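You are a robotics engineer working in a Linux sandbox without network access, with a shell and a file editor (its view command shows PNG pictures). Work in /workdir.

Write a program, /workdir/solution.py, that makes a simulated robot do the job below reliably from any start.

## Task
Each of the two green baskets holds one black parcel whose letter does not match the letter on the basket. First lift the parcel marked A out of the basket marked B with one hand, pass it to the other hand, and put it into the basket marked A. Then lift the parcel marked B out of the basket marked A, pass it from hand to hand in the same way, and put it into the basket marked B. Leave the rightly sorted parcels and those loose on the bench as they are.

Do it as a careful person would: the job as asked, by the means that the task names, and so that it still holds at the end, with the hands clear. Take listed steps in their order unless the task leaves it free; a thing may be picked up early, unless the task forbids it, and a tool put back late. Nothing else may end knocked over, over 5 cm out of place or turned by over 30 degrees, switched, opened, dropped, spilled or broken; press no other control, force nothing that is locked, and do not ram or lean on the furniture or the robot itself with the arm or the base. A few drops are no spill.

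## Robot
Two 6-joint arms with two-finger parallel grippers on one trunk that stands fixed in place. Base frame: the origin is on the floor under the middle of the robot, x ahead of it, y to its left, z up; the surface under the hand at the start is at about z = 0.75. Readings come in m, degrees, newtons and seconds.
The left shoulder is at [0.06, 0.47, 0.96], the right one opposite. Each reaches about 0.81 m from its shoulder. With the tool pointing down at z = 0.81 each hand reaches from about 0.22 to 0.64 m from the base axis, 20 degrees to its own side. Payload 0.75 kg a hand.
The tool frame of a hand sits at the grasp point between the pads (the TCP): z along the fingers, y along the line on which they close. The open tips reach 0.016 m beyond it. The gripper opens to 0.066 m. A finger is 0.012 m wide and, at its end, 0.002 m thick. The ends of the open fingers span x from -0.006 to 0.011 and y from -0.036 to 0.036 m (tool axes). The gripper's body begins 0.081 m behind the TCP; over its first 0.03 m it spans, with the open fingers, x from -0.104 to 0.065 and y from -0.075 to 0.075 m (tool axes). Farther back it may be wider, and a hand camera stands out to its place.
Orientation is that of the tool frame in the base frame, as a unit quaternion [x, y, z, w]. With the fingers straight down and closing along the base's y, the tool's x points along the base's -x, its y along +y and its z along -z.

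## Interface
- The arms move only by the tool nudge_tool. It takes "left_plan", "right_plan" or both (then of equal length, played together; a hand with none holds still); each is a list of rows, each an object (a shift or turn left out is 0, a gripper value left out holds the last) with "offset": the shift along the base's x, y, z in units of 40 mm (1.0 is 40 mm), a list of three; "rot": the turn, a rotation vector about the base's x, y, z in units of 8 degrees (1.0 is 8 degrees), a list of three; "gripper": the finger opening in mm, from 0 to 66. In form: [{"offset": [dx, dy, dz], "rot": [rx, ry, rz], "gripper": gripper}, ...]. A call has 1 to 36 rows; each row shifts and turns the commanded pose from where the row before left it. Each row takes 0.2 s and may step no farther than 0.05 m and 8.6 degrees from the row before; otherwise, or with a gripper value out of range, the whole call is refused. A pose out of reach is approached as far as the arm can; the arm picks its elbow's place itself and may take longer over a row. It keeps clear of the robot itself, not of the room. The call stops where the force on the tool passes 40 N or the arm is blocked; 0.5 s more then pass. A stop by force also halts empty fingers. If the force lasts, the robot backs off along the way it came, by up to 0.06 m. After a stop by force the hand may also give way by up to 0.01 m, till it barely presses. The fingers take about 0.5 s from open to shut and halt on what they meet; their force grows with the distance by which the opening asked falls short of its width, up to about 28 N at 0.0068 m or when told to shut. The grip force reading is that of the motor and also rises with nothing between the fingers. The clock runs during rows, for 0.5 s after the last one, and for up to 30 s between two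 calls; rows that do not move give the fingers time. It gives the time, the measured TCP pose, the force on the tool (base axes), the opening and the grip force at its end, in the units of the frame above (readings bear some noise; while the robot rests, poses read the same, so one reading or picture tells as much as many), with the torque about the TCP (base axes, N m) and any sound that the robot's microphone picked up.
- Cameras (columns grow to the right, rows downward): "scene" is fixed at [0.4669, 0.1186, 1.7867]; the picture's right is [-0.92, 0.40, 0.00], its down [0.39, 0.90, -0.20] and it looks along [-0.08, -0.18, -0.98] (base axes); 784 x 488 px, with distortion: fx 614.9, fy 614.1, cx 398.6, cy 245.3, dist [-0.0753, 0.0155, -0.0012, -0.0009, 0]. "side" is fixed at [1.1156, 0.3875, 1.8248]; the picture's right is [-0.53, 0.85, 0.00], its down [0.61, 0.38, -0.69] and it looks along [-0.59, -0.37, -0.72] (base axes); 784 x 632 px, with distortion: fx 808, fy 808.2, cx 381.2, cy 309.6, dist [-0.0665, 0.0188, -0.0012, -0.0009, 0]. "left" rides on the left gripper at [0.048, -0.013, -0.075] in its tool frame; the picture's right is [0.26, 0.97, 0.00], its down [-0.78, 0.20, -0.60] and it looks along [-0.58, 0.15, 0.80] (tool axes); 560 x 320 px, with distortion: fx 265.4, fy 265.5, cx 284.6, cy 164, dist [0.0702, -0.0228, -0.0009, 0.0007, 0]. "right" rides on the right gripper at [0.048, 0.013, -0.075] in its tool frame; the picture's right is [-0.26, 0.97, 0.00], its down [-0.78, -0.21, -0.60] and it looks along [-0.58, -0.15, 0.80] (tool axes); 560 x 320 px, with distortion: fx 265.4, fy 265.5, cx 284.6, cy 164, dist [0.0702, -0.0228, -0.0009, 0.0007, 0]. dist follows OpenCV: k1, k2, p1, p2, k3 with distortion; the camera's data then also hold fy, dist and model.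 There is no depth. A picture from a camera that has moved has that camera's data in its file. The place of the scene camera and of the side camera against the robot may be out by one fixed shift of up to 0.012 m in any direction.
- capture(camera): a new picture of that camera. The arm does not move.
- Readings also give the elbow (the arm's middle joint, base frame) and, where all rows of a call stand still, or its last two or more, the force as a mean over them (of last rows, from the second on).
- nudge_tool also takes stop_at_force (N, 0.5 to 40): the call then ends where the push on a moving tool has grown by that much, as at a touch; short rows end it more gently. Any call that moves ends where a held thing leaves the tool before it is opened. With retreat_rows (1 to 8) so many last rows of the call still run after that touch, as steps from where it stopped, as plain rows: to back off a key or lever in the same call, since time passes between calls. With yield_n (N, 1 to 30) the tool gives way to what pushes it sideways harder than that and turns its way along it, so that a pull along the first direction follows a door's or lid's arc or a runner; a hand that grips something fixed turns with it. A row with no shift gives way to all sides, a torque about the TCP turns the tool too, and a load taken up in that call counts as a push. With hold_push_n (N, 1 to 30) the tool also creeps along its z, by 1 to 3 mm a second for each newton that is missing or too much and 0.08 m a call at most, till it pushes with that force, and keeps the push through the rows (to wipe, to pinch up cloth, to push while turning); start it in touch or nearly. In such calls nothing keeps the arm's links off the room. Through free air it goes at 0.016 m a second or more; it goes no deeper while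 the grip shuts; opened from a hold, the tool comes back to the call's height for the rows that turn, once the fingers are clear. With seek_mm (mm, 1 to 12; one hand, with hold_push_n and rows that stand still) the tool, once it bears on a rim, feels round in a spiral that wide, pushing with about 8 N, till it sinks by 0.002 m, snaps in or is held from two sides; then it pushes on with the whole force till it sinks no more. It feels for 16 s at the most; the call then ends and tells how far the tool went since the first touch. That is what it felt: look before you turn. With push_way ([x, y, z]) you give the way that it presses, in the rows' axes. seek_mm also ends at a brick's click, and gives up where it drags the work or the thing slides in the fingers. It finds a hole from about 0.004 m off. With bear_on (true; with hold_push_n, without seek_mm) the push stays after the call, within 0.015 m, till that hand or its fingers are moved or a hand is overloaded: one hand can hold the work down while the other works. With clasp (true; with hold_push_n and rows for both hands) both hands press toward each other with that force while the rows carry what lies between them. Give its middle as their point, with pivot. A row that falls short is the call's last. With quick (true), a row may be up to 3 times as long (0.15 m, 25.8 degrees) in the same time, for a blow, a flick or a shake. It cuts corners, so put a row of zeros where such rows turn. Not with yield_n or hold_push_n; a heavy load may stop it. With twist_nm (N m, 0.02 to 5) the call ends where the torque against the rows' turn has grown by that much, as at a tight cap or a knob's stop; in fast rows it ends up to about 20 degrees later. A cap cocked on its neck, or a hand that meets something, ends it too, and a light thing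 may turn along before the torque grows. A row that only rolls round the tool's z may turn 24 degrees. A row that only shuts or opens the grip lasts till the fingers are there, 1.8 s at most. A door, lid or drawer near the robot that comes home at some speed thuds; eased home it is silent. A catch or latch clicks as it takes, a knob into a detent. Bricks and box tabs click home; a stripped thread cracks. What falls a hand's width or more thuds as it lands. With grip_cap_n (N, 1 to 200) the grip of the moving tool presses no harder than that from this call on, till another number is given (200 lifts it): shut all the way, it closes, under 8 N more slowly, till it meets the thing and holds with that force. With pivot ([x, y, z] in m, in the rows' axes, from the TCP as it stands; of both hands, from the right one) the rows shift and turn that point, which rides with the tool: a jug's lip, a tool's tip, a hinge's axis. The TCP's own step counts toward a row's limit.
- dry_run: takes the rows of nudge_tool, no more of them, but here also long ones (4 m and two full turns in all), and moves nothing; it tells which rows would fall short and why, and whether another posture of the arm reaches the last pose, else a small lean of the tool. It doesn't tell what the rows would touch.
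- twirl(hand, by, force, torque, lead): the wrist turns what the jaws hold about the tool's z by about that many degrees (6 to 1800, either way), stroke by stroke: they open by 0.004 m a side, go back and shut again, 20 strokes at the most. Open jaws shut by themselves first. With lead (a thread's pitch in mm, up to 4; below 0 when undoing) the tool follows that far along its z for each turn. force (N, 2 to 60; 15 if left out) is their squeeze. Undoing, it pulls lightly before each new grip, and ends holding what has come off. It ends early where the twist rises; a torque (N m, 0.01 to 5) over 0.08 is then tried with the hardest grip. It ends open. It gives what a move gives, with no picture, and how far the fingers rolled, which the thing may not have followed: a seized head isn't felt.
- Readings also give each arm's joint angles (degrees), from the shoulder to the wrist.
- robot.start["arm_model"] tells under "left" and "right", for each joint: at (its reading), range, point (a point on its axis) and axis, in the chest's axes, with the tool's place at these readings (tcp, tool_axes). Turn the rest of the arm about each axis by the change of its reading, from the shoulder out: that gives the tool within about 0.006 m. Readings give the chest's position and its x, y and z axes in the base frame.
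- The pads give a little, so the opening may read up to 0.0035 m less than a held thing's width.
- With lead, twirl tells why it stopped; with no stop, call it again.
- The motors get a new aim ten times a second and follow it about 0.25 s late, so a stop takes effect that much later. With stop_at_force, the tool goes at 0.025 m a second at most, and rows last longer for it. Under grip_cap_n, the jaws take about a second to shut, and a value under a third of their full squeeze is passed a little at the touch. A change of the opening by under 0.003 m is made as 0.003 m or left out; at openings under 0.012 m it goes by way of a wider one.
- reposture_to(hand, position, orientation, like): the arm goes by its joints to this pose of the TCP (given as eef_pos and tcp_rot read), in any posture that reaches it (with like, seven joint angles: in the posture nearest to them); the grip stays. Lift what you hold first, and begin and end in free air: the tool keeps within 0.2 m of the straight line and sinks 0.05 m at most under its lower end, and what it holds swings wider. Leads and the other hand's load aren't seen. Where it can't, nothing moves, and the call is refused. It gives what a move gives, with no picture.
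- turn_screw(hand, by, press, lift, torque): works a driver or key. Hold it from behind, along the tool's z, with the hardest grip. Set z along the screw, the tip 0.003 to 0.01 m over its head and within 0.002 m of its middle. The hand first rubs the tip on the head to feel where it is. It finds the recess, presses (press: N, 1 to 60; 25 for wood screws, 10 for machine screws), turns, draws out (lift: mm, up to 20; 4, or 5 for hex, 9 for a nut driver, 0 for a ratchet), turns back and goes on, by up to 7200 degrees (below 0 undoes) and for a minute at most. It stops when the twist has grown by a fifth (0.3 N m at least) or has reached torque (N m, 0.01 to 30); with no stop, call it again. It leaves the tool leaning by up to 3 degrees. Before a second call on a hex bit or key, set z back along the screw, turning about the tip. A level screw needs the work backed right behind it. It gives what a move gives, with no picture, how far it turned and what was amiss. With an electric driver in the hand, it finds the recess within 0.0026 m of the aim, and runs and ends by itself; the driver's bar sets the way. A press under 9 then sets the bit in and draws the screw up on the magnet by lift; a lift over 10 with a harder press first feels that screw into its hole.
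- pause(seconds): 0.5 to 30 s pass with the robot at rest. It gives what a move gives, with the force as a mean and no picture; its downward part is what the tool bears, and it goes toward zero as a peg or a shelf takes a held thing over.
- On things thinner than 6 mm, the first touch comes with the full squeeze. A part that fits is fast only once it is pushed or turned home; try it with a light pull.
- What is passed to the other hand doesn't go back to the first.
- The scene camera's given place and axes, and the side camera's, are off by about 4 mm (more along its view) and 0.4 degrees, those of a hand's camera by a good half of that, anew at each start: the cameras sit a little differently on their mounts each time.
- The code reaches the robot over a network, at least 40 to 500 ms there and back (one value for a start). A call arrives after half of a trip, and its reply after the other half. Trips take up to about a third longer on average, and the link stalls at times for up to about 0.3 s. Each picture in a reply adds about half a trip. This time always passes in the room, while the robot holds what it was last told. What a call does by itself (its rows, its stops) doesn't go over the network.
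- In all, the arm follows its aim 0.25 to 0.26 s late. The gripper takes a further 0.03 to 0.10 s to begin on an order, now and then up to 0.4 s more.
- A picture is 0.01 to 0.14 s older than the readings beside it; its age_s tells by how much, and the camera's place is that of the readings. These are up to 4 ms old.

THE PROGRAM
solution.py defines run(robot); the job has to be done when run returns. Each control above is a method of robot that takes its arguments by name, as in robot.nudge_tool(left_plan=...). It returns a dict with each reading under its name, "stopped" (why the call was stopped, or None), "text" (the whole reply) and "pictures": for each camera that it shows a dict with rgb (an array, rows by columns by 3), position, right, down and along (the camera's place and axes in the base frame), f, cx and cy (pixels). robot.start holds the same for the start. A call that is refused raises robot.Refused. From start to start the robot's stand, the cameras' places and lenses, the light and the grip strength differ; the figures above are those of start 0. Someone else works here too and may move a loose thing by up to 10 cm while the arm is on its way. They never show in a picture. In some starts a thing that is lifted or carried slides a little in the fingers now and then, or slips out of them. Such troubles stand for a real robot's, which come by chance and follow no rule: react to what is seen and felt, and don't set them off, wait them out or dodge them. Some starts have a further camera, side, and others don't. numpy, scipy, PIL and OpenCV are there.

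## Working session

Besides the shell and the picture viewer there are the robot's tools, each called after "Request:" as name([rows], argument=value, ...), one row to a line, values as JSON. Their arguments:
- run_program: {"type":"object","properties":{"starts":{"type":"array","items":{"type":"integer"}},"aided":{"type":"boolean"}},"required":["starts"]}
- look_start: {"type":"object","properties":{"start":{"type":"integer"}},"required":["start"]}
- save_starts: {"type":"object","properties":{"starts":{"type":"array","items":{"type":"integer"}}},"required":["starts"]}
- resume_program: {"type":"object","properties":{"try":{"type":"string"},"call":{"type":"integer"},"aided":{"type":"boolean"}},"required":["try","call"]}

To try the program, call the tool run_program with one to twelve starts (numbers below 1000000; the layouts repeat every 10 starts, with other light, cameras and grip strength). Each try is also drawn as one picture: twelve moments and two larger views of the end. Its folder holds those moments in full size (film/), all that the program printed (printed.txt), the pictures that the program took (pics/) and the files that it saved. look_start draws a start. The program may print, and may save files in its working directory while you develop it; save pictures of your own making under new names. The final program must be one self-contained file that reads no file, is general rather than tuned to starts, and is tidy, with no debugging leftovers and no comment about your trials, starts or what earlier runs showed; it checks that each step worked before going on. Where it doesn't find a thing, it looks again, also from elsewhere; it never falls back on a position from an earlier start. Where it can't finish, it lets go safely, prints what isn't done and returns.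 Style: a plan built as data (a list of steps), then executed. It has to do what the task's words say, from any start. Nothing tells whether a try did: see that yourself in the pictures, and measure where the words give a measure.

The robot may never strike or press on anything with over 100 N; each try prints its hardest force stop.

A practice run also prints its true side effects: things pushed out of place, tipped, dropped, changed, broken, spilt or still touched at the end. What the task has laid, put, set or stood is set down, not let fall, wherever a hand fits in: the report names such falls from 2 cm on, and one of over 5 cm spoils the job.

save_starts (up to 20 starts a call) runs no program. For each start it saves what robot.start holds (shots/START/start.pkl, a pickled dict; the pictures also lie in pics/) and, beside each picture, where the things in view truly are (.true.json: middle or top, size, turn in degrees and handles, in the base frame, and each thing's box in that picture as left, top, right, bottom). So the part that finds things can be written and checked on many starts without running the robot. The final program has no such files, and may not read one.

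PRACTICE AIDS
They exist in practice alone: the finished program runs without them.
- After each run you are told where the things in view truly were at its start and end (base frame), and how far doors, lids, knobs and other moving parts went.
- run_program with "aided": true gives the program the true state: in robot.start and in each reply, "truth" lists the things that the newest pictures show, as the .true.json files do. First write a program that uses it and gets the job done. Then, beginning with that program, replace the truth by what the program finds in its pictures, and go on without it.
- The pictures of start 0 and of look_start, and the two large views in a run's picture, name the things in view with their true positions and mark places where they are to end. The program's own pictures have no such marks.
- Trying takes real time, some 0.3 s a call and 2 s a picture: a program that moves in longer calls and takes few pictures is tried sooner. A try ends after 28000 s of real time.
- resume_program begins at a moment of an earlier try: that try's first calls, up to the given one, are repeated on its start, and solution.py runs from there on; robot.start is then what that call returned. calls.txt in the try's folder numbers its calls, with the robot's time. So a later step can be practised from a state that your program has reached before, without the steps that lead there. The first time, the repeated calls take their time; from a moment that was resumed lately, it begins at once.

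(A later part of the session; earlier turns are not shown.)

Request:
run_program(starts=[7000,7001,7002,7003,81004,81005,81006,81007,620008,620009,620010,620011])

```text
start 7000: the program ran to its end; ended at 231 s after 132 calls; force stops 0; side effects: none; picture: runs/023_start7000/film.png
truly, at the start (base frame, m): 11 by 5 by 3 cm boxed parcel middle [0.42, -0.13, 0.77], turned -90.0 degrees; basket middle [0.48, 0.13, 0.799], turned -90.0 degrees; 11 by 5 by 4 cm bundled parcel middle [0.47, 0.11, 0.775], turned -90.0 degrees; basket middle [0.48, -0.151, 0.8], turned -90.0 degrees; 11 by 7 by 5 cm bundled parcel middle [0.371, 0.081, 0.778], turned -91.0 degrees; parcel scale tare button middle [0.364, 0.305, 0.769], slid to -0.0 (shut 0.0, open 0.002); 13 by 7 by 5 cm bundled parcel middle [0.55, -0.192, 0.778], turned -92.0 degrees; parcel scale middle [0.45, 0.36, 0.759], turned -90.0 degrees; 8 by 6 by 3 cm boxed parcel middle [0.575, 0.185, 0.767], turned -90.0 degrees; 13 by 6 by 4 cm bundled parcel middle [0.576, -0.391, 0.772], turned -62.0 degrees
truly, at the end (base frame, m): 11 by 5 by 3 cm boxed parcel middle [0.436, 0.2, 0.77], turned -176.0 degrees; basket middle [0.48, 0.13, 0.799], turned -90.0 degrees; 11 by 5 by 4 cm bundled parcel middle [0.427, -0.111, 0.775], turned -28.0 degrees; basket middle [0.48, -0.151, 0.8], turned -90.0 degrees; unsealed soft mailer middle [0.42, 0.618, 0.765], turned -90.0 degrees; parcel scale middle [0.45, 0.36, 0.759], turned -90.0 degrees; parcel scale tare button middle [0.364, 0.305, 0.769], slid to -0.0 (shut 0.0, open 0.002); 13 by 6 by 4 cm bundled parcel middle [0.576, -0.391, 0.772], turned -62.0 degrees; label printer print key middle [0.652, 0.6, 0.833], slid to -0.0 (shut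 0.0, open 0.002); 10 by 8 by 4 cm soft parcel middle [0.65, -0.543, 0.768], turned -55.0 degrees; label printer power key middle [0.652, 0.68, 0.833], slid to -0.0 (shut 0.0, open 0.002); 13 by 7 by 5 cm bundled parcel middle [0.55, -0.192, 0.778], turned -92.0 degrees; 11 by 7 by 3 cm soft parcel middle [0.682, -0.364, 0.763], turned -133.0 degrees; 8 by 6 by 3 cm boxed parcel middle [0.575, 0.185, 0.767], turned -90.0 degrees; 9 by 7 by 4 cm soft parcel middle [0.731, -0.48, 0.783], turned -23.0 degrees
truly, parts that move: parcel scale tare button slides from 0 (shut) to 2 (open) mm: -0 at the start, -0 to -0 on the way, -0 at the end; label printer print key slides from 0 (shut) to 2 (open) mm: -0 at the start, -0 to -0 on the way, -0 at the end; label printer power key slides from 0 (shut) to 2 (open) mm: -0 at the start, -0 to -0 on the way, -0 at the end
lift_out B: stopped in row 5 (left hand): the held thing left the tool; the commanded pose is now the measured one
Both parcels lie in their baskets.

start 7001: the program ran to its end; ended at 202 s after 112 calls; force stops 0; side effects: none; picture: runs/023_start7001/film.png
truly, at the start (base frame, m): 11 by 5 by 3 cm boxed parcel middle [0.42, -0.18, 0.77], turned -90.0 degrees; basket middle [0.48, 0.08, 0.799], turned -90.0 degrees; 11 by 5 by 4 cm bundled parcel middle [0.47, 0.06, 0.775], turned -90.0 degrees; basket middle [0.48, -0.201, 0.8], turned -90.0 degrees; 11 by 7 by 5 cm bundled parcel middle [0.371, 0.031, 0.778], turned -91.0 degrees; parcel scale tare button middle [0.364, 0.255, 0.769], slid to -0.0 (shut 0.0, open 0.002); parcel scale middle [0.45, 0.31, 0.759], turned -90.0 degrees; 13 by 7 by 5 cm bundled parcel middle [0.55, -0.242, 0.778], turned -92.0 degrees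; 8 by 6 by 3 cm boxed parcel middle [0.575, 0.135, 0.767], turned -90.0 degrees
truly, at the end (base frame, m): 11 by 5 by 3 cm boxed parcel middle [0.422, 0.15, 0.77], turned 3.0 degrees; basket middle [0.48, 0.08, 0.799], turned -90.0 degrees; 11 by 5 by 4 cm bundled parcel middle [0.429, -0.186, 0.775], turned -7.0 degrees; basket middle [0.48, -0.201, 0.8], turned -90.0 degrees; unsealed soft mailer middle [0.42, 0.568, 0.765], turned -90.0 degrees; parcel scale middle [0.45, 0.31, 0.759], turned -90.0 degrees; parcel scale tare button middle [0.364, 0.255, 0.769], slid to -0.0 (shut 0.0, open 0.002); 13 by 6 by 4 cm bundled parcel middle [0.576, -0.441, 0.772], turned -62.0 degrees; label printer print key middle [0.652, 0.55, 0.833], slid to -0.0 (shut 0.0, open 0.002); label printer power key middle [0.652, 0.63, 0.833], slid to -0.0 (shut 0.0, open 0.002); 13 by 7 by 5 cm bundled parcel middle [0.55, -0.242, 0.778], turned -92.0 degrees; 10 by 8 by 4 cm soft parcel middle [0.65, -0.593, 0.768], turned -55.0 degrees; 11 by 7 by 3 cm soft parcel middle [0.682, -0.414, 0.763], turned -133.0 degrees; label printer middle [0.717, 0.59, 0.791], turned -90.0 degrees
truly, parts that move: parcel scale tare button slides from 0 (shut) to 2 (open) mm: -0 at the start, -0 to -0 on the way, -0 at the end; label printer print key slides from 0 (shut) to 2 (open) mm: -0 at the start, -0 to -0 on the way, -0 at the end; label printer power key slides from 0 (shut) to 2 (open) mm: -0 at the start, -0 to -0 on the way, -0 at the end
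Both parcels lie in their baskets.

start 7002: the program ran to its end; ended at 194 s after 105 calls; force stops 0; side effects: none; picture: runs/023_start7002/film.png
truly, at the start (base frame, m): 11 by 5 by 3 cm boxed parcel middle [0.37, -0.13, 0.77], turned -90.0 degrees; basket middle [0.43, 0.13, 0.799], turned -90.0 degrees; 11 by 5 by 4 cm bundled parcel middle [0.42, 0.11, 0.775], turned -90.0 degrees; basket middle [0.43, -0.151, 0.8], turned -90.0 degrees; 11 by 7 by 5 cm bundled parcel middle [0.321, 0.081, 0.778], turned -91.0 degrees; parcel scale tare button middle [0.314, 0.305, 0.769], slid to -0.0 (shut 0.0, open 0.002); 13 by 7 by 5 cm bundled parcel middle [0.5, -0.192, 0.778], turned -92.0 degrees; 8 by 6 by 3 cm boxed parcel middle [0.525, 0.185, 0.767], turned -90.0 degrees; parcel scale middle [0.4, 0.36, 0.759], turned -90.0 degrees
truly, at the end (base frame, m): 11 by 5 by 3 cm boxed parcel middle [0.385, 0.205, 0.77], turned 0.0 degrees; basket middle [0.43, 0.13, 0.799], turned -90.0 degrees; 11 by 5 by 4 cm bundled parcel middle [0.382, -0.121, 0.775], turned 168.0 degrees; basket middle [0.43, -0.151, 0.8], turned -90.0 degrees; parcel scale middle [0.4, 0.36, 0.759], turned -90.0 degrees; unsealed soft mailer middle [0.37, 0.618, 0.765], turned -90.0 degrees; parcel scale tare button middle [0.314, 0.305, 0.769], slid to -0.0 (shut 0.0, open 0.002); 13 by 6 by 4 cm bundled parcel middle [0.526, -0.391, 0.772], turned -62.0 degrees; label printer print key middle [0.602, 0.6, 0.833], slid to -0.0 (shut 0.0, open 0.002); 10 by 8 by 4 cm soft parcel middle [0.6, -0.543, 0.768], turned -55.0 degrees; label printer power key middle [0.602, 0.68, 0.833], slid to -0.0 (shut 0.0, open 0.002); 11 by 7 by 3 cm soft parcel middle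 [0.632, -0.364, 0.763], turned -133.0 degrees; 13 by 7 by 5 cm bundled parcel middle [0.5, -0.192, 0.778], turned -92.0 degrees; 9 by 7 by 4 cm soft parcel middle [0.681, -0.48, 0.783], turned -23.0 degrees; 9 by 9 by 4 cm bundled parcel middle [0.648, -0.625, 0.776], turned -13.0 degrees; 8 by 6 by 3 cm boxed parcel middle [0.525, 0.185, 0.767], turned -90.0 degrees
truly, parts that move: parcel scale tare button slides from 0 (shut) to 2 (open) mm: -0 at the start, -0 to -0 on the way, -0 at the end; label printer print key slides from 0 (shut) to 2 (open) mm: -0 at the start, -0 to -0 on the way, -0 at the end; label printer power key slides from 0 (shut) to 2 (open) mm: -0 at the start, -0 to -0 on the way, -0 at the end
Both parcels lie in their baskets.

start 7003: the program ran to its end; ended at 198 s after 108 calls; force stops 0; side effects: none; picture: runs/023_start7003/film.png
truly, at the start (base frame, m): 11 by 5 by 3 cm boxed parcel middle [0.42, -0.13, 0.77], turned -90.0 degrees; basket middle [0.48, 0.13, 0.799], turned -90.0 degrees; 11 by 5 by 4 cm bundled parcel middle [0.47, 0.11, 0.775], turned -90.0 degrees; basket middle [0.48, -0.151, 0.8], turned -90.0 degrees; 11 by 7 by 5 cm bundled parcel middle [0.371, 0.081, 0.778], turned -91.0 degrees; 13 by 7 by 5 cm bundled parcel middle [0.55, -0.192, 0.778], turned -92.0 degrees; parcel scale tare button middle [0.364, 0.305, 0.769], slid to -0.0 (shut 0.0, open 0.002); 8 by 6 by 3 cm boxed parcel middle [0.575, 0.185, 0.767], turned -90.0 degrees; 13 by 6 by 4 cm bundled parcel middle [0.576, -0.391, 0.772], turned -62.0 degrees; parcel scale middle [0.45, 0.36, 0.759], turned -90.0 degrees; 11 by 7 by 3 cm soft parcel middle [0.682, -0.364, 0.763], turned -133.0 degrees
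truly, at the end (base frame, m): 11 by 5 by 3 cm boxed parcel middle [0.438, 0.199, 0.77], turned 2.0 degrees; basket middle [0.48, 0.13, 0.799], turned -90.0 degrees; 11 by 5 by 4 cm bundled parcel middle [0.427, -0.116, 0.775], turned -29.0 degrees; basket middle [0.48, -0.151, 0.8], turned -90.0 degrees; parcel scale middle [0.45, 0.36, 0.759], turned -90.0 degrees; unsealed soft mailer middle [0.42, 0.618, 0.765], turned -90.0 degrees; parcel scale tare button middle [0.364, 0.305, 0.769], slid to -0.0 (shut 0.0, open 0.002); 13 by 6 by 4 cm bundled parcel middle [0.576, -0.391, 0.772], turned -62.0 degrees; label printer print key middle [0.652, 0.6, 0.833], slid to -0.0 (shut 0.0, open 0.002); 10 by 8 by 4 cm soft parcel middle [0.65, -0.543, 0.768], turned -55.0 degrees; label printer power key middle [0.652, 0.68, 0.833], slid to -0.0 (shut 0.0, open 0.002); 13 by 7 by 5 cm bundled parcel middle [0.55, -0.192, 0.778], turned -92.0 degrees; 11 by 7 by 3 cm soft parcel middle [0.682, -0.364, 0.763], turned -133.0 degrees; 8 by 6 by 3 cm boxed parcel middle [0.575, 0.185, 0.767], turned -90.0 degrees; 9 by 7 by 4 cm soft parcel middle [0.731, -0.48, 0.783], turned -23.0 degrees
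truly, parts that move: parcel scale tare button slides from 0 (shut) to 2 (open) mm: -0 at the start, -0 to -0 on the way, -0 at the end; label printer print key slides from 0 (shut) to 2 (open) mm: -0 at the start, -0 to -0 on the way, -0 at the end; label printer power key slides from 0 (shut) to 2 (open) mm: -0 at the start, -0 to -0 on the way, -0 at the end
Both parcels lie in their baskets.

start 81004: the program ran to its end; ended at 204 s after 119 calls; force stops 0; side effects: none; picture: runs/023_start81004/film.png
truly, at the start (base frame, m): 11 by 5 by 3 cm boxed parcel middle [0.42, -0.18, 0.77], turned -90.0 degrees; basket middle [0.48, 0.08, 0.799], turned -90.0 degrees; 11 by 5 by 4 cm bundled parcel middle [0.47, 0.06, 0.775], turned -90.0 degrees; basket middle [0.48, -0.201, 0.8], turned -90.0 degrees; 11 by 7 by 5 cm bundled parcel middle [0.371, 0.031, 0.778], turned -91.0 degrees; parcel scale tare button middle [0.364, 0.255, 0.769], slid to -0.0 (shut 0.0, open 0.002); parcel scale middle [0.45, 0.31, 0.759], turned -90.0 degrees; 8 by 6 by 3 cm boxed parcel middle [0.575, 0.135, 0.767], turned -90.0 degrees; 13 by 7 by 5 cm bundled parcel middle [0.55, -0.242, 0.778], turned -92.0 degrees
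truly, at the end (base frame, m): 11 by 5 by 3 cm boxed parcel middle [0.441, 0.15, 0.77], turned -174.0 degrees; basket middle [0.48, 0.08, 0.799], turned -90.0 degrees; 11 by 5 by 4 cm bundled parcel middle [0.436, -0.167, 0.775], turned -15.0 degrees; basket middle [0.48, -0.201, 0.8], turned -90.0 degrees; unsealed soft mailer middle [0.42, 0.568, 0.765], turned -90.0 degrees; parcel scale middle [0.45, 0.31, 0.759], turned -90.0 degrees; 13 by 6 by 4 cm bundled parcel middle [0.576, -0.441, 0.772], turned -62.0 degrees; parcel scale tare button middle [0.364, 0.255, 0.769], slid to -0.0 (shut 0.0, open 0.002); label printer print key middle [0.652, 0.55, 0.833], slid to -0.0 (shut 0.0, open 0.002); label printer power key middle [0.652, 0.63, 0.833], slid to -0.0 (shut 0.0, open 0.002); 13 by 7 by 5 cm bundled parcel middle [0.551, -0.242, 0.778], turned -92.0 degrees; 10 by 8 by 4 cm soft parcel middle [0.65, -0.593, 0.768], turned -55.0 degrees; 11 by 7 by 3 cm soft parcel middle [0.682, -0.414, 0.763], turned -133.0 degrees
truly, parts that move: parcel scale tare button slides from 0 (shut) to 2 (open) mm: -0 at the start, -0 to -0 on the way, -0 at the end; label printer print key slides from 0 (shut) to 2 (open) mm: -0 at the start, -0 to -0 on the way, -0 at the end; label printer power key slides from 0 (shut) to 2 (open) mm: -0 at the start, -0 to -0 on the way, -0 at the end
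Both parcels lie in their baskets.

start 81005: the program ran to its end; ended at 259 s after 134 calls; force stops 0; side effects: none; picture: runs/023_start81005/film.png
truly, at the start (base frame, m): 11 by 5 by 3 cm boxed parcel middle [0.37, -0.13, 0.77], turned -90.0 degrees; basket middle [0.43, 0.13, 0.799], turned -90.0 degrees; 11 by 5 by 4 cm bundled parcel middle [0.42, 0.11, 0.775], turned -90.0 degrees; basket middle [0.43, -0.151, 0.8], turned -90.0 degrees; 13 by 7 by 5 cm bundled parcel middle [0.5, -0.192, 0.778], turned -92.0 degrees; 11 by 7 by 5 cm bundled parcel middle [0.321, 0.081, 0.778], turned -91.0 degrees; parcel scale tare button middle [0.314, 0.305, 0.769], slid to -0.0 (shut 0.0, open 0.002); 13 by 6 by 4 cm bundled parcel middle [0.526, -0.391, 0.772], turned -62.0 degrees; 8 by 6 by 3 cm boxed parcel middle [0.525, 0.185, 0.767], turned -90.0 degrees; parcel scale middle [0.4, 0.36, 0.759], turned -90.0 degrees
truly, at the end (base frame, m): 11 by 5 by 3 cm boxed parcel middle [0.379, 0.205, 0.77], turned -173.0 degrees; basket middle [0.43, 0.13, 0.799], turned -90.0 degrees; 11 by 5 by 4 cm bundled parcel middle [0.385, -0.125, 0.775], turned 171.0 degrees; basket middle [0.43, -0.151, 0.8], turned -90.0 degrees; parcel scale middle [0.4, 0.36, 0.759], turned -90.0 degrees; parcel scale tare button middle [0.314, 0.305, 0.769], slid to -0.0 (shut 0.0, open 0.002); 13 by 6 by 4 cm bundled parcel middle [0.526, -0.391, 0.772], turned -62.0 degrees; 10 by 8 by 4 cm soft parcel middle [0.6, -0.543, 0.768], turned -55.0 degrees; 11 by 7 by 3 cm soft parcel middle [0.632, -0.364, 0.763], turned -133.0 degrees; 13 by 7 by 5 cm bundled parcel middle [0.5, -0.192, 0.778], turned -92.0 degrees; 9 by 7 by 4 cm soft parcel middle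 [0.681, -0.48, 0.783], turned -23.0 degrees; 8 by 6 by 3 cm boxed parcel middle [0.525, 0.185, 0.767], turned -90.0 degrees; 9 by 9 by 4 cm bundled parcel middle [0.648, -0.625, 0.776], turned -13.0 degrees; 15 by 10 by 3 cm soft parcel middle [0.698, -0.554, 0.765], turned -80.0 degrees
truly, parts that move: parcel scale tare button slides from 0 (shut) to 2 (open) mm: -0 at the start, -0 to -0 on the way, -0 at the end; label printer print key slides from 0 (shut) to 2 (open) mm: -0 at the start, -0 to -0 on the way, -0 at the end; label printer power key slides from 0 (shut) to 2 (open) mm: -0 at the start, -0 to -0 on the way, -0 at the end; label printer lid turns from 0 (shut) to 105 (open) degrees: -0 at the start, -0 to -0 on the way, -0 at the end
lift_out B: stopped in row 6 (left hand): the held thing left the tool; the commanded pose is now the measured one
Both parcels lie in their baskets.

start 81006: the program ran to its end; ended at 178 s after 107 calls; force stops 0; side effects: none; picture: runs/023_start81006/film.png
truly, at the start (base frame, m): 11 by 5 by 3 cm boxed parcel middle [0.42, -0.13, 0.77], turned -90.0 degrees; basket middle [0.48, 0.13, 0.799], turned -90.0 degrees; 11 by 5 by 4 cm bundled parcel middle [0.47, 0.11, 0.775], turned -90.0 degrees; basket middle [0.48, -0.151, 0.8], turned -90.0 degrees; 11 by 7 by 5 cm bundled parcel middle [0.371, 0.081, 0.778], turned -91.0 degrees; parcel scale tare button middle [0.364, 0.305, 0.769], slid to -0.0 (shut 0.0, open 0.002); 13 by 7 by 5 cm bundled parcel middle [0.55, -0.192, 0.778], turned -92.0 degrees; parcel scale middle [0.45, 0.36, 0.759], turned -90.0 degrees; 13 by 6 by 4 cm bundled parcel middle [0.576, -0.391, 0.772], turned -62.0 degrees; 8 by 6 by 3 cm boxed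 parcel middle [0.575, 0.185, 0.767], turned -90.0 degrees; 11 by 7 by 3 cm soft parcel middle [0.682, -0.364, 0.763], turned -133.0 degrees
truly, at the end (base frame, m): 11 by 5 by 3 cm boxed parcel middle [0.564, 0.086, 0.77], turned -91.0 degrees; basket middle [0.48, 0.13, 0.799], turned -90.0 degrees; 11 by 5 by 4 cm bundled parcel middle [0.421, -0.115, 0.775], turned -25.0 degrees; basket middle [0.48, -0.151, 0.8], turned -90.0 degrees; parcel scale middle [0.45, 0.36, 0.759], turned -90.0 degrees; unsealed soft mailer middle [0.42, 0.618, 0.765], turned -90.0 degrees; parcel scale tare button middle [0.364, 0.305, 0.769], slid to -0.0 (shut 0.0, open 0.002); 13 by 6 by 4 cm bundled parcel middle [0.576, -0.391, 0.772], turned -62.0 degrees; label printer print key middle [0.652, 0.6, 0.833], slid to -0.0 (shut 0.0, open 0.002); 10 by 8 by 4 cm soft parcel middle [0.65, -0.543, 0.768], turned -55.0 degrees; label printer power key middle [0.652, 0.68, 0.833], slid to -0.0 (shut 0.0, open 0.002); 13 by 7 by 5 cm bundled parcel middle [0.55, -0.192, 0.778], turned -92.0 degrees; 11 by 7 by 3 cm soft parcel middle [0.682, -0.364, 0.763], turned -133.0 degrees; 8 by 6 by 3 cm boxed parcel middle [0.575, 0.185, 0.767], turned -90.0 degrees; 9 by 7 by 4 cm soft parcel middle [0.731, -0.48, 0.783], turned -23.0 degrees
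truly, parts that move: parcel scale tare button slides from 0 (shut) to 2 (open) mm: -0 at the start, -0 to -0 on the way, -0 at the end; label printer print key slides from 0 (shut) to 2 (open) mm: -0 at the start, -0 to -0 on the way, -0 at the end; label printer power key slides from 0 (shut) to 2 (open) mm: -0 at the start, -0 to -0 on the way, -0 at the end
Both parcels lie in their baskets.

start 81007: the program ran to its end; ended at 222 s after 102 calls; force stops 0; side effects: none; picture: runs/023_start81007/film.png
truly, at the start (base frame, m): 11 by 5 by 3 cm boxed parcel middle [0.42, -0.18, 0.77], turned -90.0 degrees; basket middle [0.48, 0.08, 0.799], turned -90.0 degrees; 11 by 5 by 4 cm bundled parcel middle [0.47, 0.06, 0.775], turned -90.0 degrees; basket middle [0.48, -0.201, 0.8], turned -90.0 degrees; 11 by 7 by 5 cm bundled parcel middle [0.371, 0.031, 0.778], turned -91.0 degrees; parcel scale tare button middle [0.364, 0.255, 0.769], slid to -0.0 (shut 0.0, open 0.002); 8 by 6 by 3 cm boxed parcel middle [0.575, 0.135, 0.767], turned -90.0 degrees; 13 by 7 by 5 cm bundled parcel middle [0.55, -0.242, 0.778], turned -92.0 degrees; parcel scale middle [0.45, 0.31, 0.759], turned -90.0 degrees
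truly, at the end (base frame, m): 11 by 5 by 3 cm boxed parcel middle [0.554, 0.038, 0.77], turned 86.0 degrees; basket middle [0.48, 0.08, 0.799], turned -90.0 degrees; 11 by 5 by 4 cm bundled parcel middle [0.43, -0.18, 0.775], turned -7.0 degrees; basket middle [0.48, -0.201, 0.8], turned -90.0 degrees; unsealed soft mailer middle [0.42, 0.568, 0.765], turned -90.0 degrees; parcel scale middle [0.45, 0.31, 0.759], turned -90.0 degrees; parcel scale tare button middle [0.364, 0.255, 0.769], slid to -0.0 (shut 0.0, open 0.002); 13 by 6 by 4 cm bundled parcel middle [0.576, -0.441, 0.772], turned -62.0 degrees; label printer print key middle [0.652, 0.55, 0.833], slid to -0.0 (shut 0.0, open 0.002); 13 by 7 by 5 cm bundled parcel middle [0.55, -0.242, 0.778], turned -92.0 degrees; 10 by 8 by 4 cm soft parcel middle [0.65, -0.593, 0.768], turned -55.0 degrees; 11 by 7 by 3 cm soft parcel middle [0.682, -0.414, 0.763], turned -133.0 degrees; label printer middle [0.717, 0.59, 0.791], turned -90.0 degrees
truly, parts that move: parcel scale tare button slides from 0 (shut) to 2 (open) mm: -0 at the start, -0 to -0 on the way, -0 at the end; label printer print key slides from 0 (shut) to 2 (open) mm: -0 at the start, -0 to -0 on the way, -0 at the end; label printer power key slides from 0 (shut) to 2 (open) mm: -0 at the start, -0 to -0 on the way, -0 at the end
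Both parcels lie in their baskets.

start 620008: the program ran to its end; ended at 207 s after 103 calls; force stops 0; side effects: none; picture: runs/023_start620008/film.png
truly, at the start (base frame, m): 11 by 5 by 3 cm boxed parcel middle [0.37, -0.13, 0.77], turned -90.0 degrees; basket middle [0.43, 0.13, 0.799], turned -90.0 degrees; 11 by 5 by 4 cm bundled parcel middle [0.42, 0.11, 0.775], turned -90.0 degrees; basket middle [0.43, -0.151, 0.8], turned -90.0 degrees; 13 by 7 by 5 cm bundled parcel middle [0.5, -0.192, 0.778], turned -92.0 degrees; 11 by 7 by 5 cm bundled parcel middle [0.321, 0.081, 0.778], turned -91.0 degrees; parcel scale tare button middle [0.314, 0.305, 0.769], slid to -0.0 (shut 0.0, open 0.002); 13 by 6 by 4 cm bundled parcel middle [0.526, -0.391, 0.772], turned -62.0 degrees; 8 by 6 by 3 cm boxed parcel middle [0.525, 0.185, 0.767], turned -90.0 degrees; parcel scale middle [0.4, 0.36, 0.759], turned -90.0 degrees
truly, at the end (base frame, m): 11 by 5 by 3 cm boxed parcel middle [0.368, 0.201, 0.77], turned -177.0 degrees; basket middle [0.43, 0.13, 0.799], turned -90.0 degrees; 11 by 5 by 4 cm bundled parcel middle [0.376, -0.13, 0.775], turned 169.0 degrees; basket middle [0.43, -0.151, 0.8], turned -90.0 degrees; parcel scale middle [0.4, 0.36, 0.759], turned -90.0 degrees; unsealed soft mailer middle [0.37, 0.618, 0.765], turned -90.0 degrees; parcel scale tare button middle [0.314, 0.305, 0.769], slid to -0.0 (shut 0.0, open 0.002); 13 by 6 by 4 cm bundled parcel middle [0.526, -0.391, 0.772], turned -62.0 degrees; label printer print key middle [0.602, 0.6, 0.833], slid to -0.0 (shut 0.0, open 0.002); 10 by 8 by 4 cm soft parcel middle [0.6, -0.543, 0.768], turned -55.0 degrees; 11 by 7 by 3 cm soft parcel middle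 [0.632, -0.364, 0.763], turned -133.0 degrees; 13 by 7 by 5 cm bundled parcel middle [0.5, -0.192, 0.778], turned -92.0 degrees; 9 by 7 by 4 cm soft parcel middle [0.681, -0.48, 0.783], turned -23.0 degrees; 9 by 9 by 4 cm bundled parcel middle [0.648, -0.625, 0.776], turned -13.0 degrees; 8 by 6 by 3 cm boxed parcel middle [0.525, 0.185, 0.767], turned -90.0 degrees; label printer middle [0.667, 0.64, 0.791], turned -90.0 degrees
truly, parts that move: parcel scale tare button slides from 0 (shut) to 2 (open) mm: -0 at the start, -0 to -0 on the way, -0 at the end; label printer print key slides from 0 (shut) to 2 (open) mm: -0 at the start, -0 to -0 on the way, -0 at the end; label printer power key slides from 0 (shut) to 2 (open) mm: -0 at the start, -0 to -0 on the way, -0 at the end; label printer lid turns from 0 (shut) to 105 (open) degrees: -0 at the start, -0 to -0 on the way, -0 at the end
Both parcels lie in their baskets.

start 620009: the program ran to its end; ended at 265 s after 158 calls; force stops 0; side effects: none; picture: runs/023_start620009/film.png
truly, at the start (base frame, m): 11 by 5 by 3 cm boxed parcel middle [0.42, -0.13, 0.77], turned -90.0 degrees; basket middle [0.48, 0.13, 0.799], turned -90.0 degrees; 11 by 5 by 4 cm bundled parcel middle [0.47, 0.11, 0.775], turned -90.0 degrees; basket middle [0.48, -0.151, 0.8], turned -90.0 degrees; 11 by 7 by 5 cm bundled parcel middle [0.371, 0.081, 0.778], turned -91.0 degrees; 13 by 7 by 5 cm bundled parcel middle [0.55, -0.192, 0.778], turned -92.0 degrees; parcel scale tare button middle [0.364, 0.305, 0.769], slid to -0.0 (shut 0.0, open 0.002); 13 by 6 by 4 cm bundled parcel middle [0.576, -0.391, 0.772], turned -62.0 degrees; 8 by 6 by 3 cm boxed parcel middle [0.575, 0.185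, 0.767], turned -90.0 degrees; parcel scale middle [0.45, 0.36, 0.759], turned -90.0 degrees; 11 by 7 by 3 cm soft parcel middle [0.682, -0.364, 0.763], turned -133.0 degrees
truly, at the end (base frame, m): 11 by 5 by 3 cm boxed parcel middle [0.559, 0.086, 0.77], turned -97.0 degrees; basket middle [0.48, 0.13, 0.799], turned -90.0 degrees; 11 by 5 by 4 cm bundled parcel middle [0.425, -0.114, 0.775], turned -25.0 degrees; basket middle [0.48, -0.151, 0.8], turned -90.0 degrees; unsealed soft mailer middle [0.42, 0.618, 0.765], turned -90.0 degrees; parcel scale middle [0.45, 0.36, 0.759], turned -90.0 degrees; parcel scale tare button middle [0.364, 0.305, 0.769], slid to -0.0 (shut 0.0, open 0.002); 13 by 6 by 4 cm bundled parcel middle [0.576, -0.391, 0.772], turned -62.0 degrees; label printer print key middle [0.652, 0.6, 0.833], slid to -0.0 (shut 0.0, open 0.002); 10 by 8 by 4 cm soft parcel middle [0.65, -0.543, 0.768], turned -55.0 degrees; 13 by 7 by 5 cm bundled parcel middle [0.55, -0.192, 0.778], turned -92.0 degrees; 11 by 7 by 3 cm soft parcel middle [0.682, -0.364, 0.763], turned -133.0 degrees; 8 by 6 by 3 cm boxed parcel middle [0.575, 0.185, 0.767], turned -90.0 degrees; 9 by 7 by 4 cm soft parcel middle [0.731, -0.48, 0.783], turned -23.0 degrees
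truly, parts that move: parcel scale tare button slides from 0 (shut) to 2 (open) mm: -0 at the start, -0 to -0 on the way, -0 at the end; label printer print key slides from 0 (shut) to 2 (open) mm: -0 at the start, -0 to -0 on the way, -0 at the end; label printer power key slides from 0 (shut) to 2 (open) mm: -0 at the start, -0 to -0 on the way, -0 at the end
lift_out A: stopped in row 7 (right hand): the held thing left the tool; the commanded pose is now the measured one
lift_out B: stopped in row 7 (left hand): the held thing left the tool; the commanded pose is now the measured one
Both parcels lie in their baskets.

start 620010: the program ran to its end; ended at 198 s after 101 calls; force stops 0; side effects: none; picture: runs/023_start620010/film.png
truly, at the start (base frame, m): 11 by 5 by 3 cm boxed parcel middle [0.42, -0.13, 0.77], turned -90.0 degrees; basket middle [0.48, 0.13, 0.799], turned -90.0 degrees; 11 by 5 by 4 cm bundled parcel middle [0.47, 0.11, 0.775], turned -90.0 degrees; basket middle [0.48, -0.151, 0.8], turned -90.0 degrees; 11 by 7 by 5 cm bundled parcel middle [0.371, 0.081, 0.778], turned -91.0 degrees; parcel scale tare button middle [0.364, 0.305, 0.769], slid to -0.0 (shut 0.0, open 0.002); 8 by 6 by 3 cm boxed parcel middle [0.575, 0.185, 0.767], turned -90.0 degrees; parcel scale middle [0.45, 0.36, 0.759], turned -90.0 degrees; 13 by 7 by 5 cm bundled parcel middle [0.55, -0.192, 0.778], turned -92.0 degrees
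truly, at the end (base frame, m): 11 by 5 by 3 cm boxed parcel middle [0.422, 0.201, 0.77], turned -175.0 degrees; basket middle [0.48, 0.13, 0.799], turned -90.0 degrees; 11 by 5 by 4 cm bundled parcel middle [0.428, -0.11, 0.775], turned -28.0 degrees; basket middle [0.48, -0.151, 0.8], turned -90.0 degrees; parcel scale middle [0.45, 0.36, 0.759], turned -90.0 degrees; unsealed soft mailer middle [0.42, 0.618, 0.765], turned -90.0 degrees; parcel scale tare button middle [0.364, 0.305, 0.769], slid to -0.0 (shut 0.0, open 0.002); 13 by 6 by 4 cm bundled parcel middle [0.576, -0.391, 0.772], turned -62.0 degrees; label printer print key middle [0.652, 0.6, 0.833], slid to -0.0 (shut 0.0, open 0.002); 10 by 8 by 4 cm soft parcel middle [0.65, -0.543, 0.768], turned -55.0 degrees; label printer power key middle [0.652, 0.68, 0.833], slid to -0.0 (shut 0.0, open 0.002); 13 by 7 by 5 cm bundled parcel middle [0.55, -0.192, 0.778], turned -92.0 degrees; 11 by 7 by 3 cm soft parcel middle [0.682, -0.364, 0.763], turned -133.0 degrees; 8 by 6 by 3 cm boxed parcel middle [0.575, 0.185, 0.767], turned -90.0 degrees
truly, parts that move: parcel scale tare button slides from 0 (shut) to 2 (open) mm: -0 at the start, -0 to -0 on the way, -0 at the end; label printer print key slides from 0 (shut) to 2 (open) mm: -0 at the start, -0 to -0 on the way, -0 at the end; label printer power key slides from 0 (shut) to 2 (open) mm: -0 at the start, -0 to -0 on the way, -0 at the end
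Both parcels lie in their baskets.

start 620011: the program ran to its end; ended at 171 s after 109 calls; force stops 0; side effects: none; picture: runs/023_start620011/film.png
truly, at the start (base frame, m): 11 by 5 by 3 cm boxed parcel middle [0.42, -0.18, 0.77], turned -90.0 degrees; basket middle [0.48, 0.08, 0.799], turned -90.0 degrees; 11 by 5 by 4 cm bundled parcel middle [0.47, 0.06, 0.775], turned -90.0 degrees; basket middle [0.48, -0.201, 0.8], turned -90.0 degrees; 11 by 7 by 5 cm bundled parcel middle [0.371, 0.031, 0.778], turned -91.0 degrees; parcel scale tare button middle [0.364, 0.255, 0.769], slid to -0.0 (shut 0.0, open 0.002); 13 by 7 by 5 cm bundled parcel middle [0.55, -0.242, 0.778], turned -92.0 degrees; parcel scale middle [0.45, 0.31, 0.759], turned -90.0 degrees; 8 by 6 by 3 cm boxed parcel middle [0.575, 0.135, 0.767], turned -90.0 degrees; 13 by 6 by 4 cm bundled parcel middle [0.576, -0.441, 0.772], turned -62.0 degrees
truly, at the end (base frame, m): 11 by 5 by 3 cm boxed parcel middle [0.433, 0.154, 0.77], turned 3.0 degrees; basket middle [0.48, 0.08, 0.799], turned -90.0 degrees; 11 by 5 by 4 cm bundled parcel middle [0.432, -0.166, 0.775], turned -16.0 degrees; basket middle [0.48, -0.201, 0.8], turned -90.0 degrees; parcel scale middle [0.45, 0.31, 0.759], turned -90.0 degrees; parcel scale tare button middle [0.364, 0.255, 0.769], slid to -0.0 (shut 0.0, open 0.002); 13 by 6 by 4 cm bundled parcel middle [0.576, -0.441, 0.772], turned -62.0 degrees; 13 by 7 by 5 cm bundled parcel middle [0.55, -0.242, 0.778], turned -92.0 degrees; 10 by 8 by 4 cm soft parcel middle [0.65, -0.593, 0.768], turned -55.0 degrees; 11 by 7 by 3 cm soft parcel middle [0.682, -0.414, 0.763], turned -133.0 degrees
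truly, parts that move: parcel scale tare button slides from 0 (shut) to 2 (open) mm: -0 at the start, -0 to -0 on the way, -0 at the end; label printer print key slides from 0 (shut) to 2 (open) mm: -0 at the start, -0 to -0 on the way, -0 at the end; label printer power key slides from 0 (shut) to 2 (open) mm: -0 at the start, -0 to -0 on the way, -0 at the end
Both parcels lie in their baskets.
```

```bash
cd /workdir && cmp solution.py runs/023_start7000/solution.py && echo "same file as tried"; ls runs/023_start7000/film | tr '\n' ' '; echo; sed -n '30,34p' runs/023_start7000/calls.txt | cut -c1-200; python - <<'E'
import glob,cv2,numpy as np
ims=[]
for f in sorted(glob.glob('/workdir/runs/023_*')):
    im=cv2.imread(f+'/film.png')[400:600,960:1280].copy(); cv2.putText(im,f.split('start')[1],(200,15),0,.55,(0,255,255),1); ims.append(im)
cv2.imwrite('/workdir/view/ends.png',np.vstack([np.hstack(ims[i:i+4]) for i in range(0,12,4)]))
E
```

```text
same file as tried
00_0s.png 01_11s.png 02_44s.png 03_61s.png 04_73s.png 05_95s.png 06_111s.png 07_135s.png 08_160s.png 09_187s.png 10_215s.png 11_231s.png 
30 54.7 s nudge_tool
31 55.8 s nudge_tool
32 57.2 s nudge_tool
33 59.6 s nudge_tool
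34 60.9 s nudge_tool
```

View /workdir/view/ends.png

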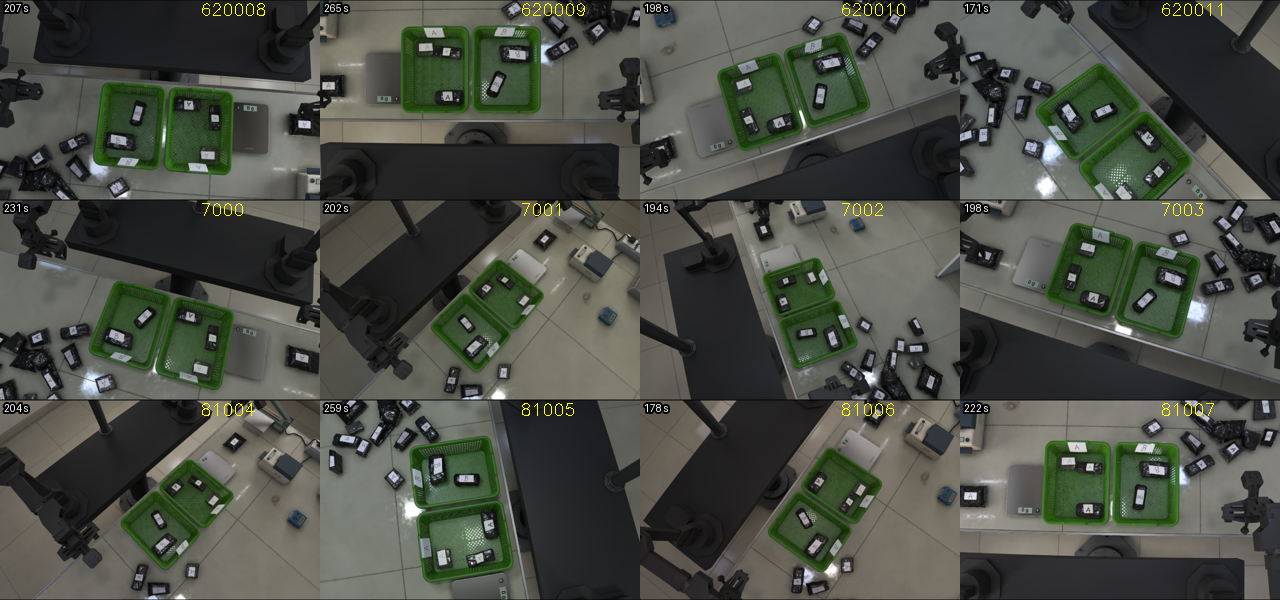

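View /workdir/runs/023_start620009/film.png

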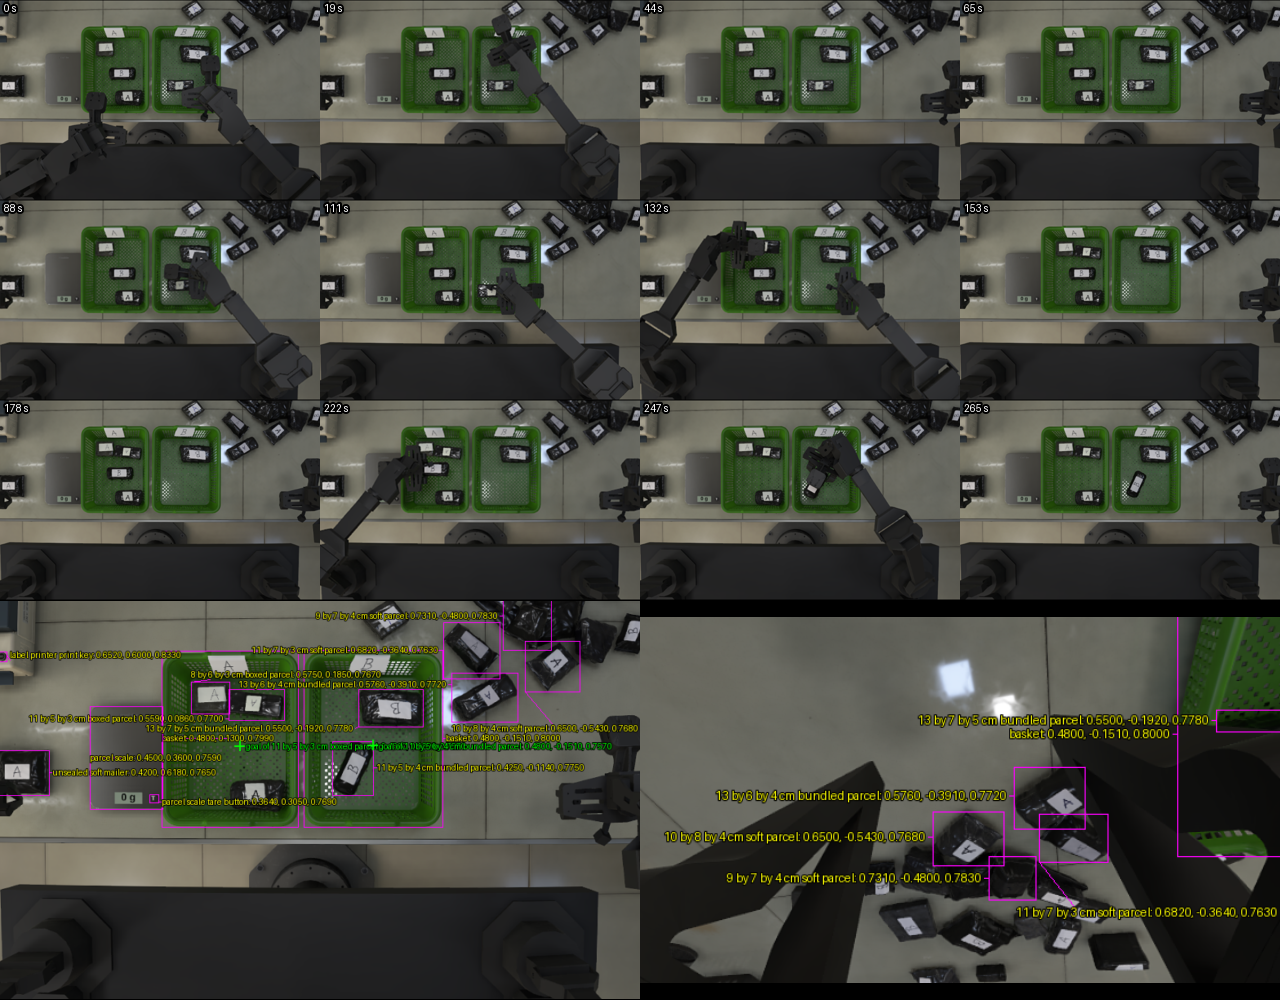

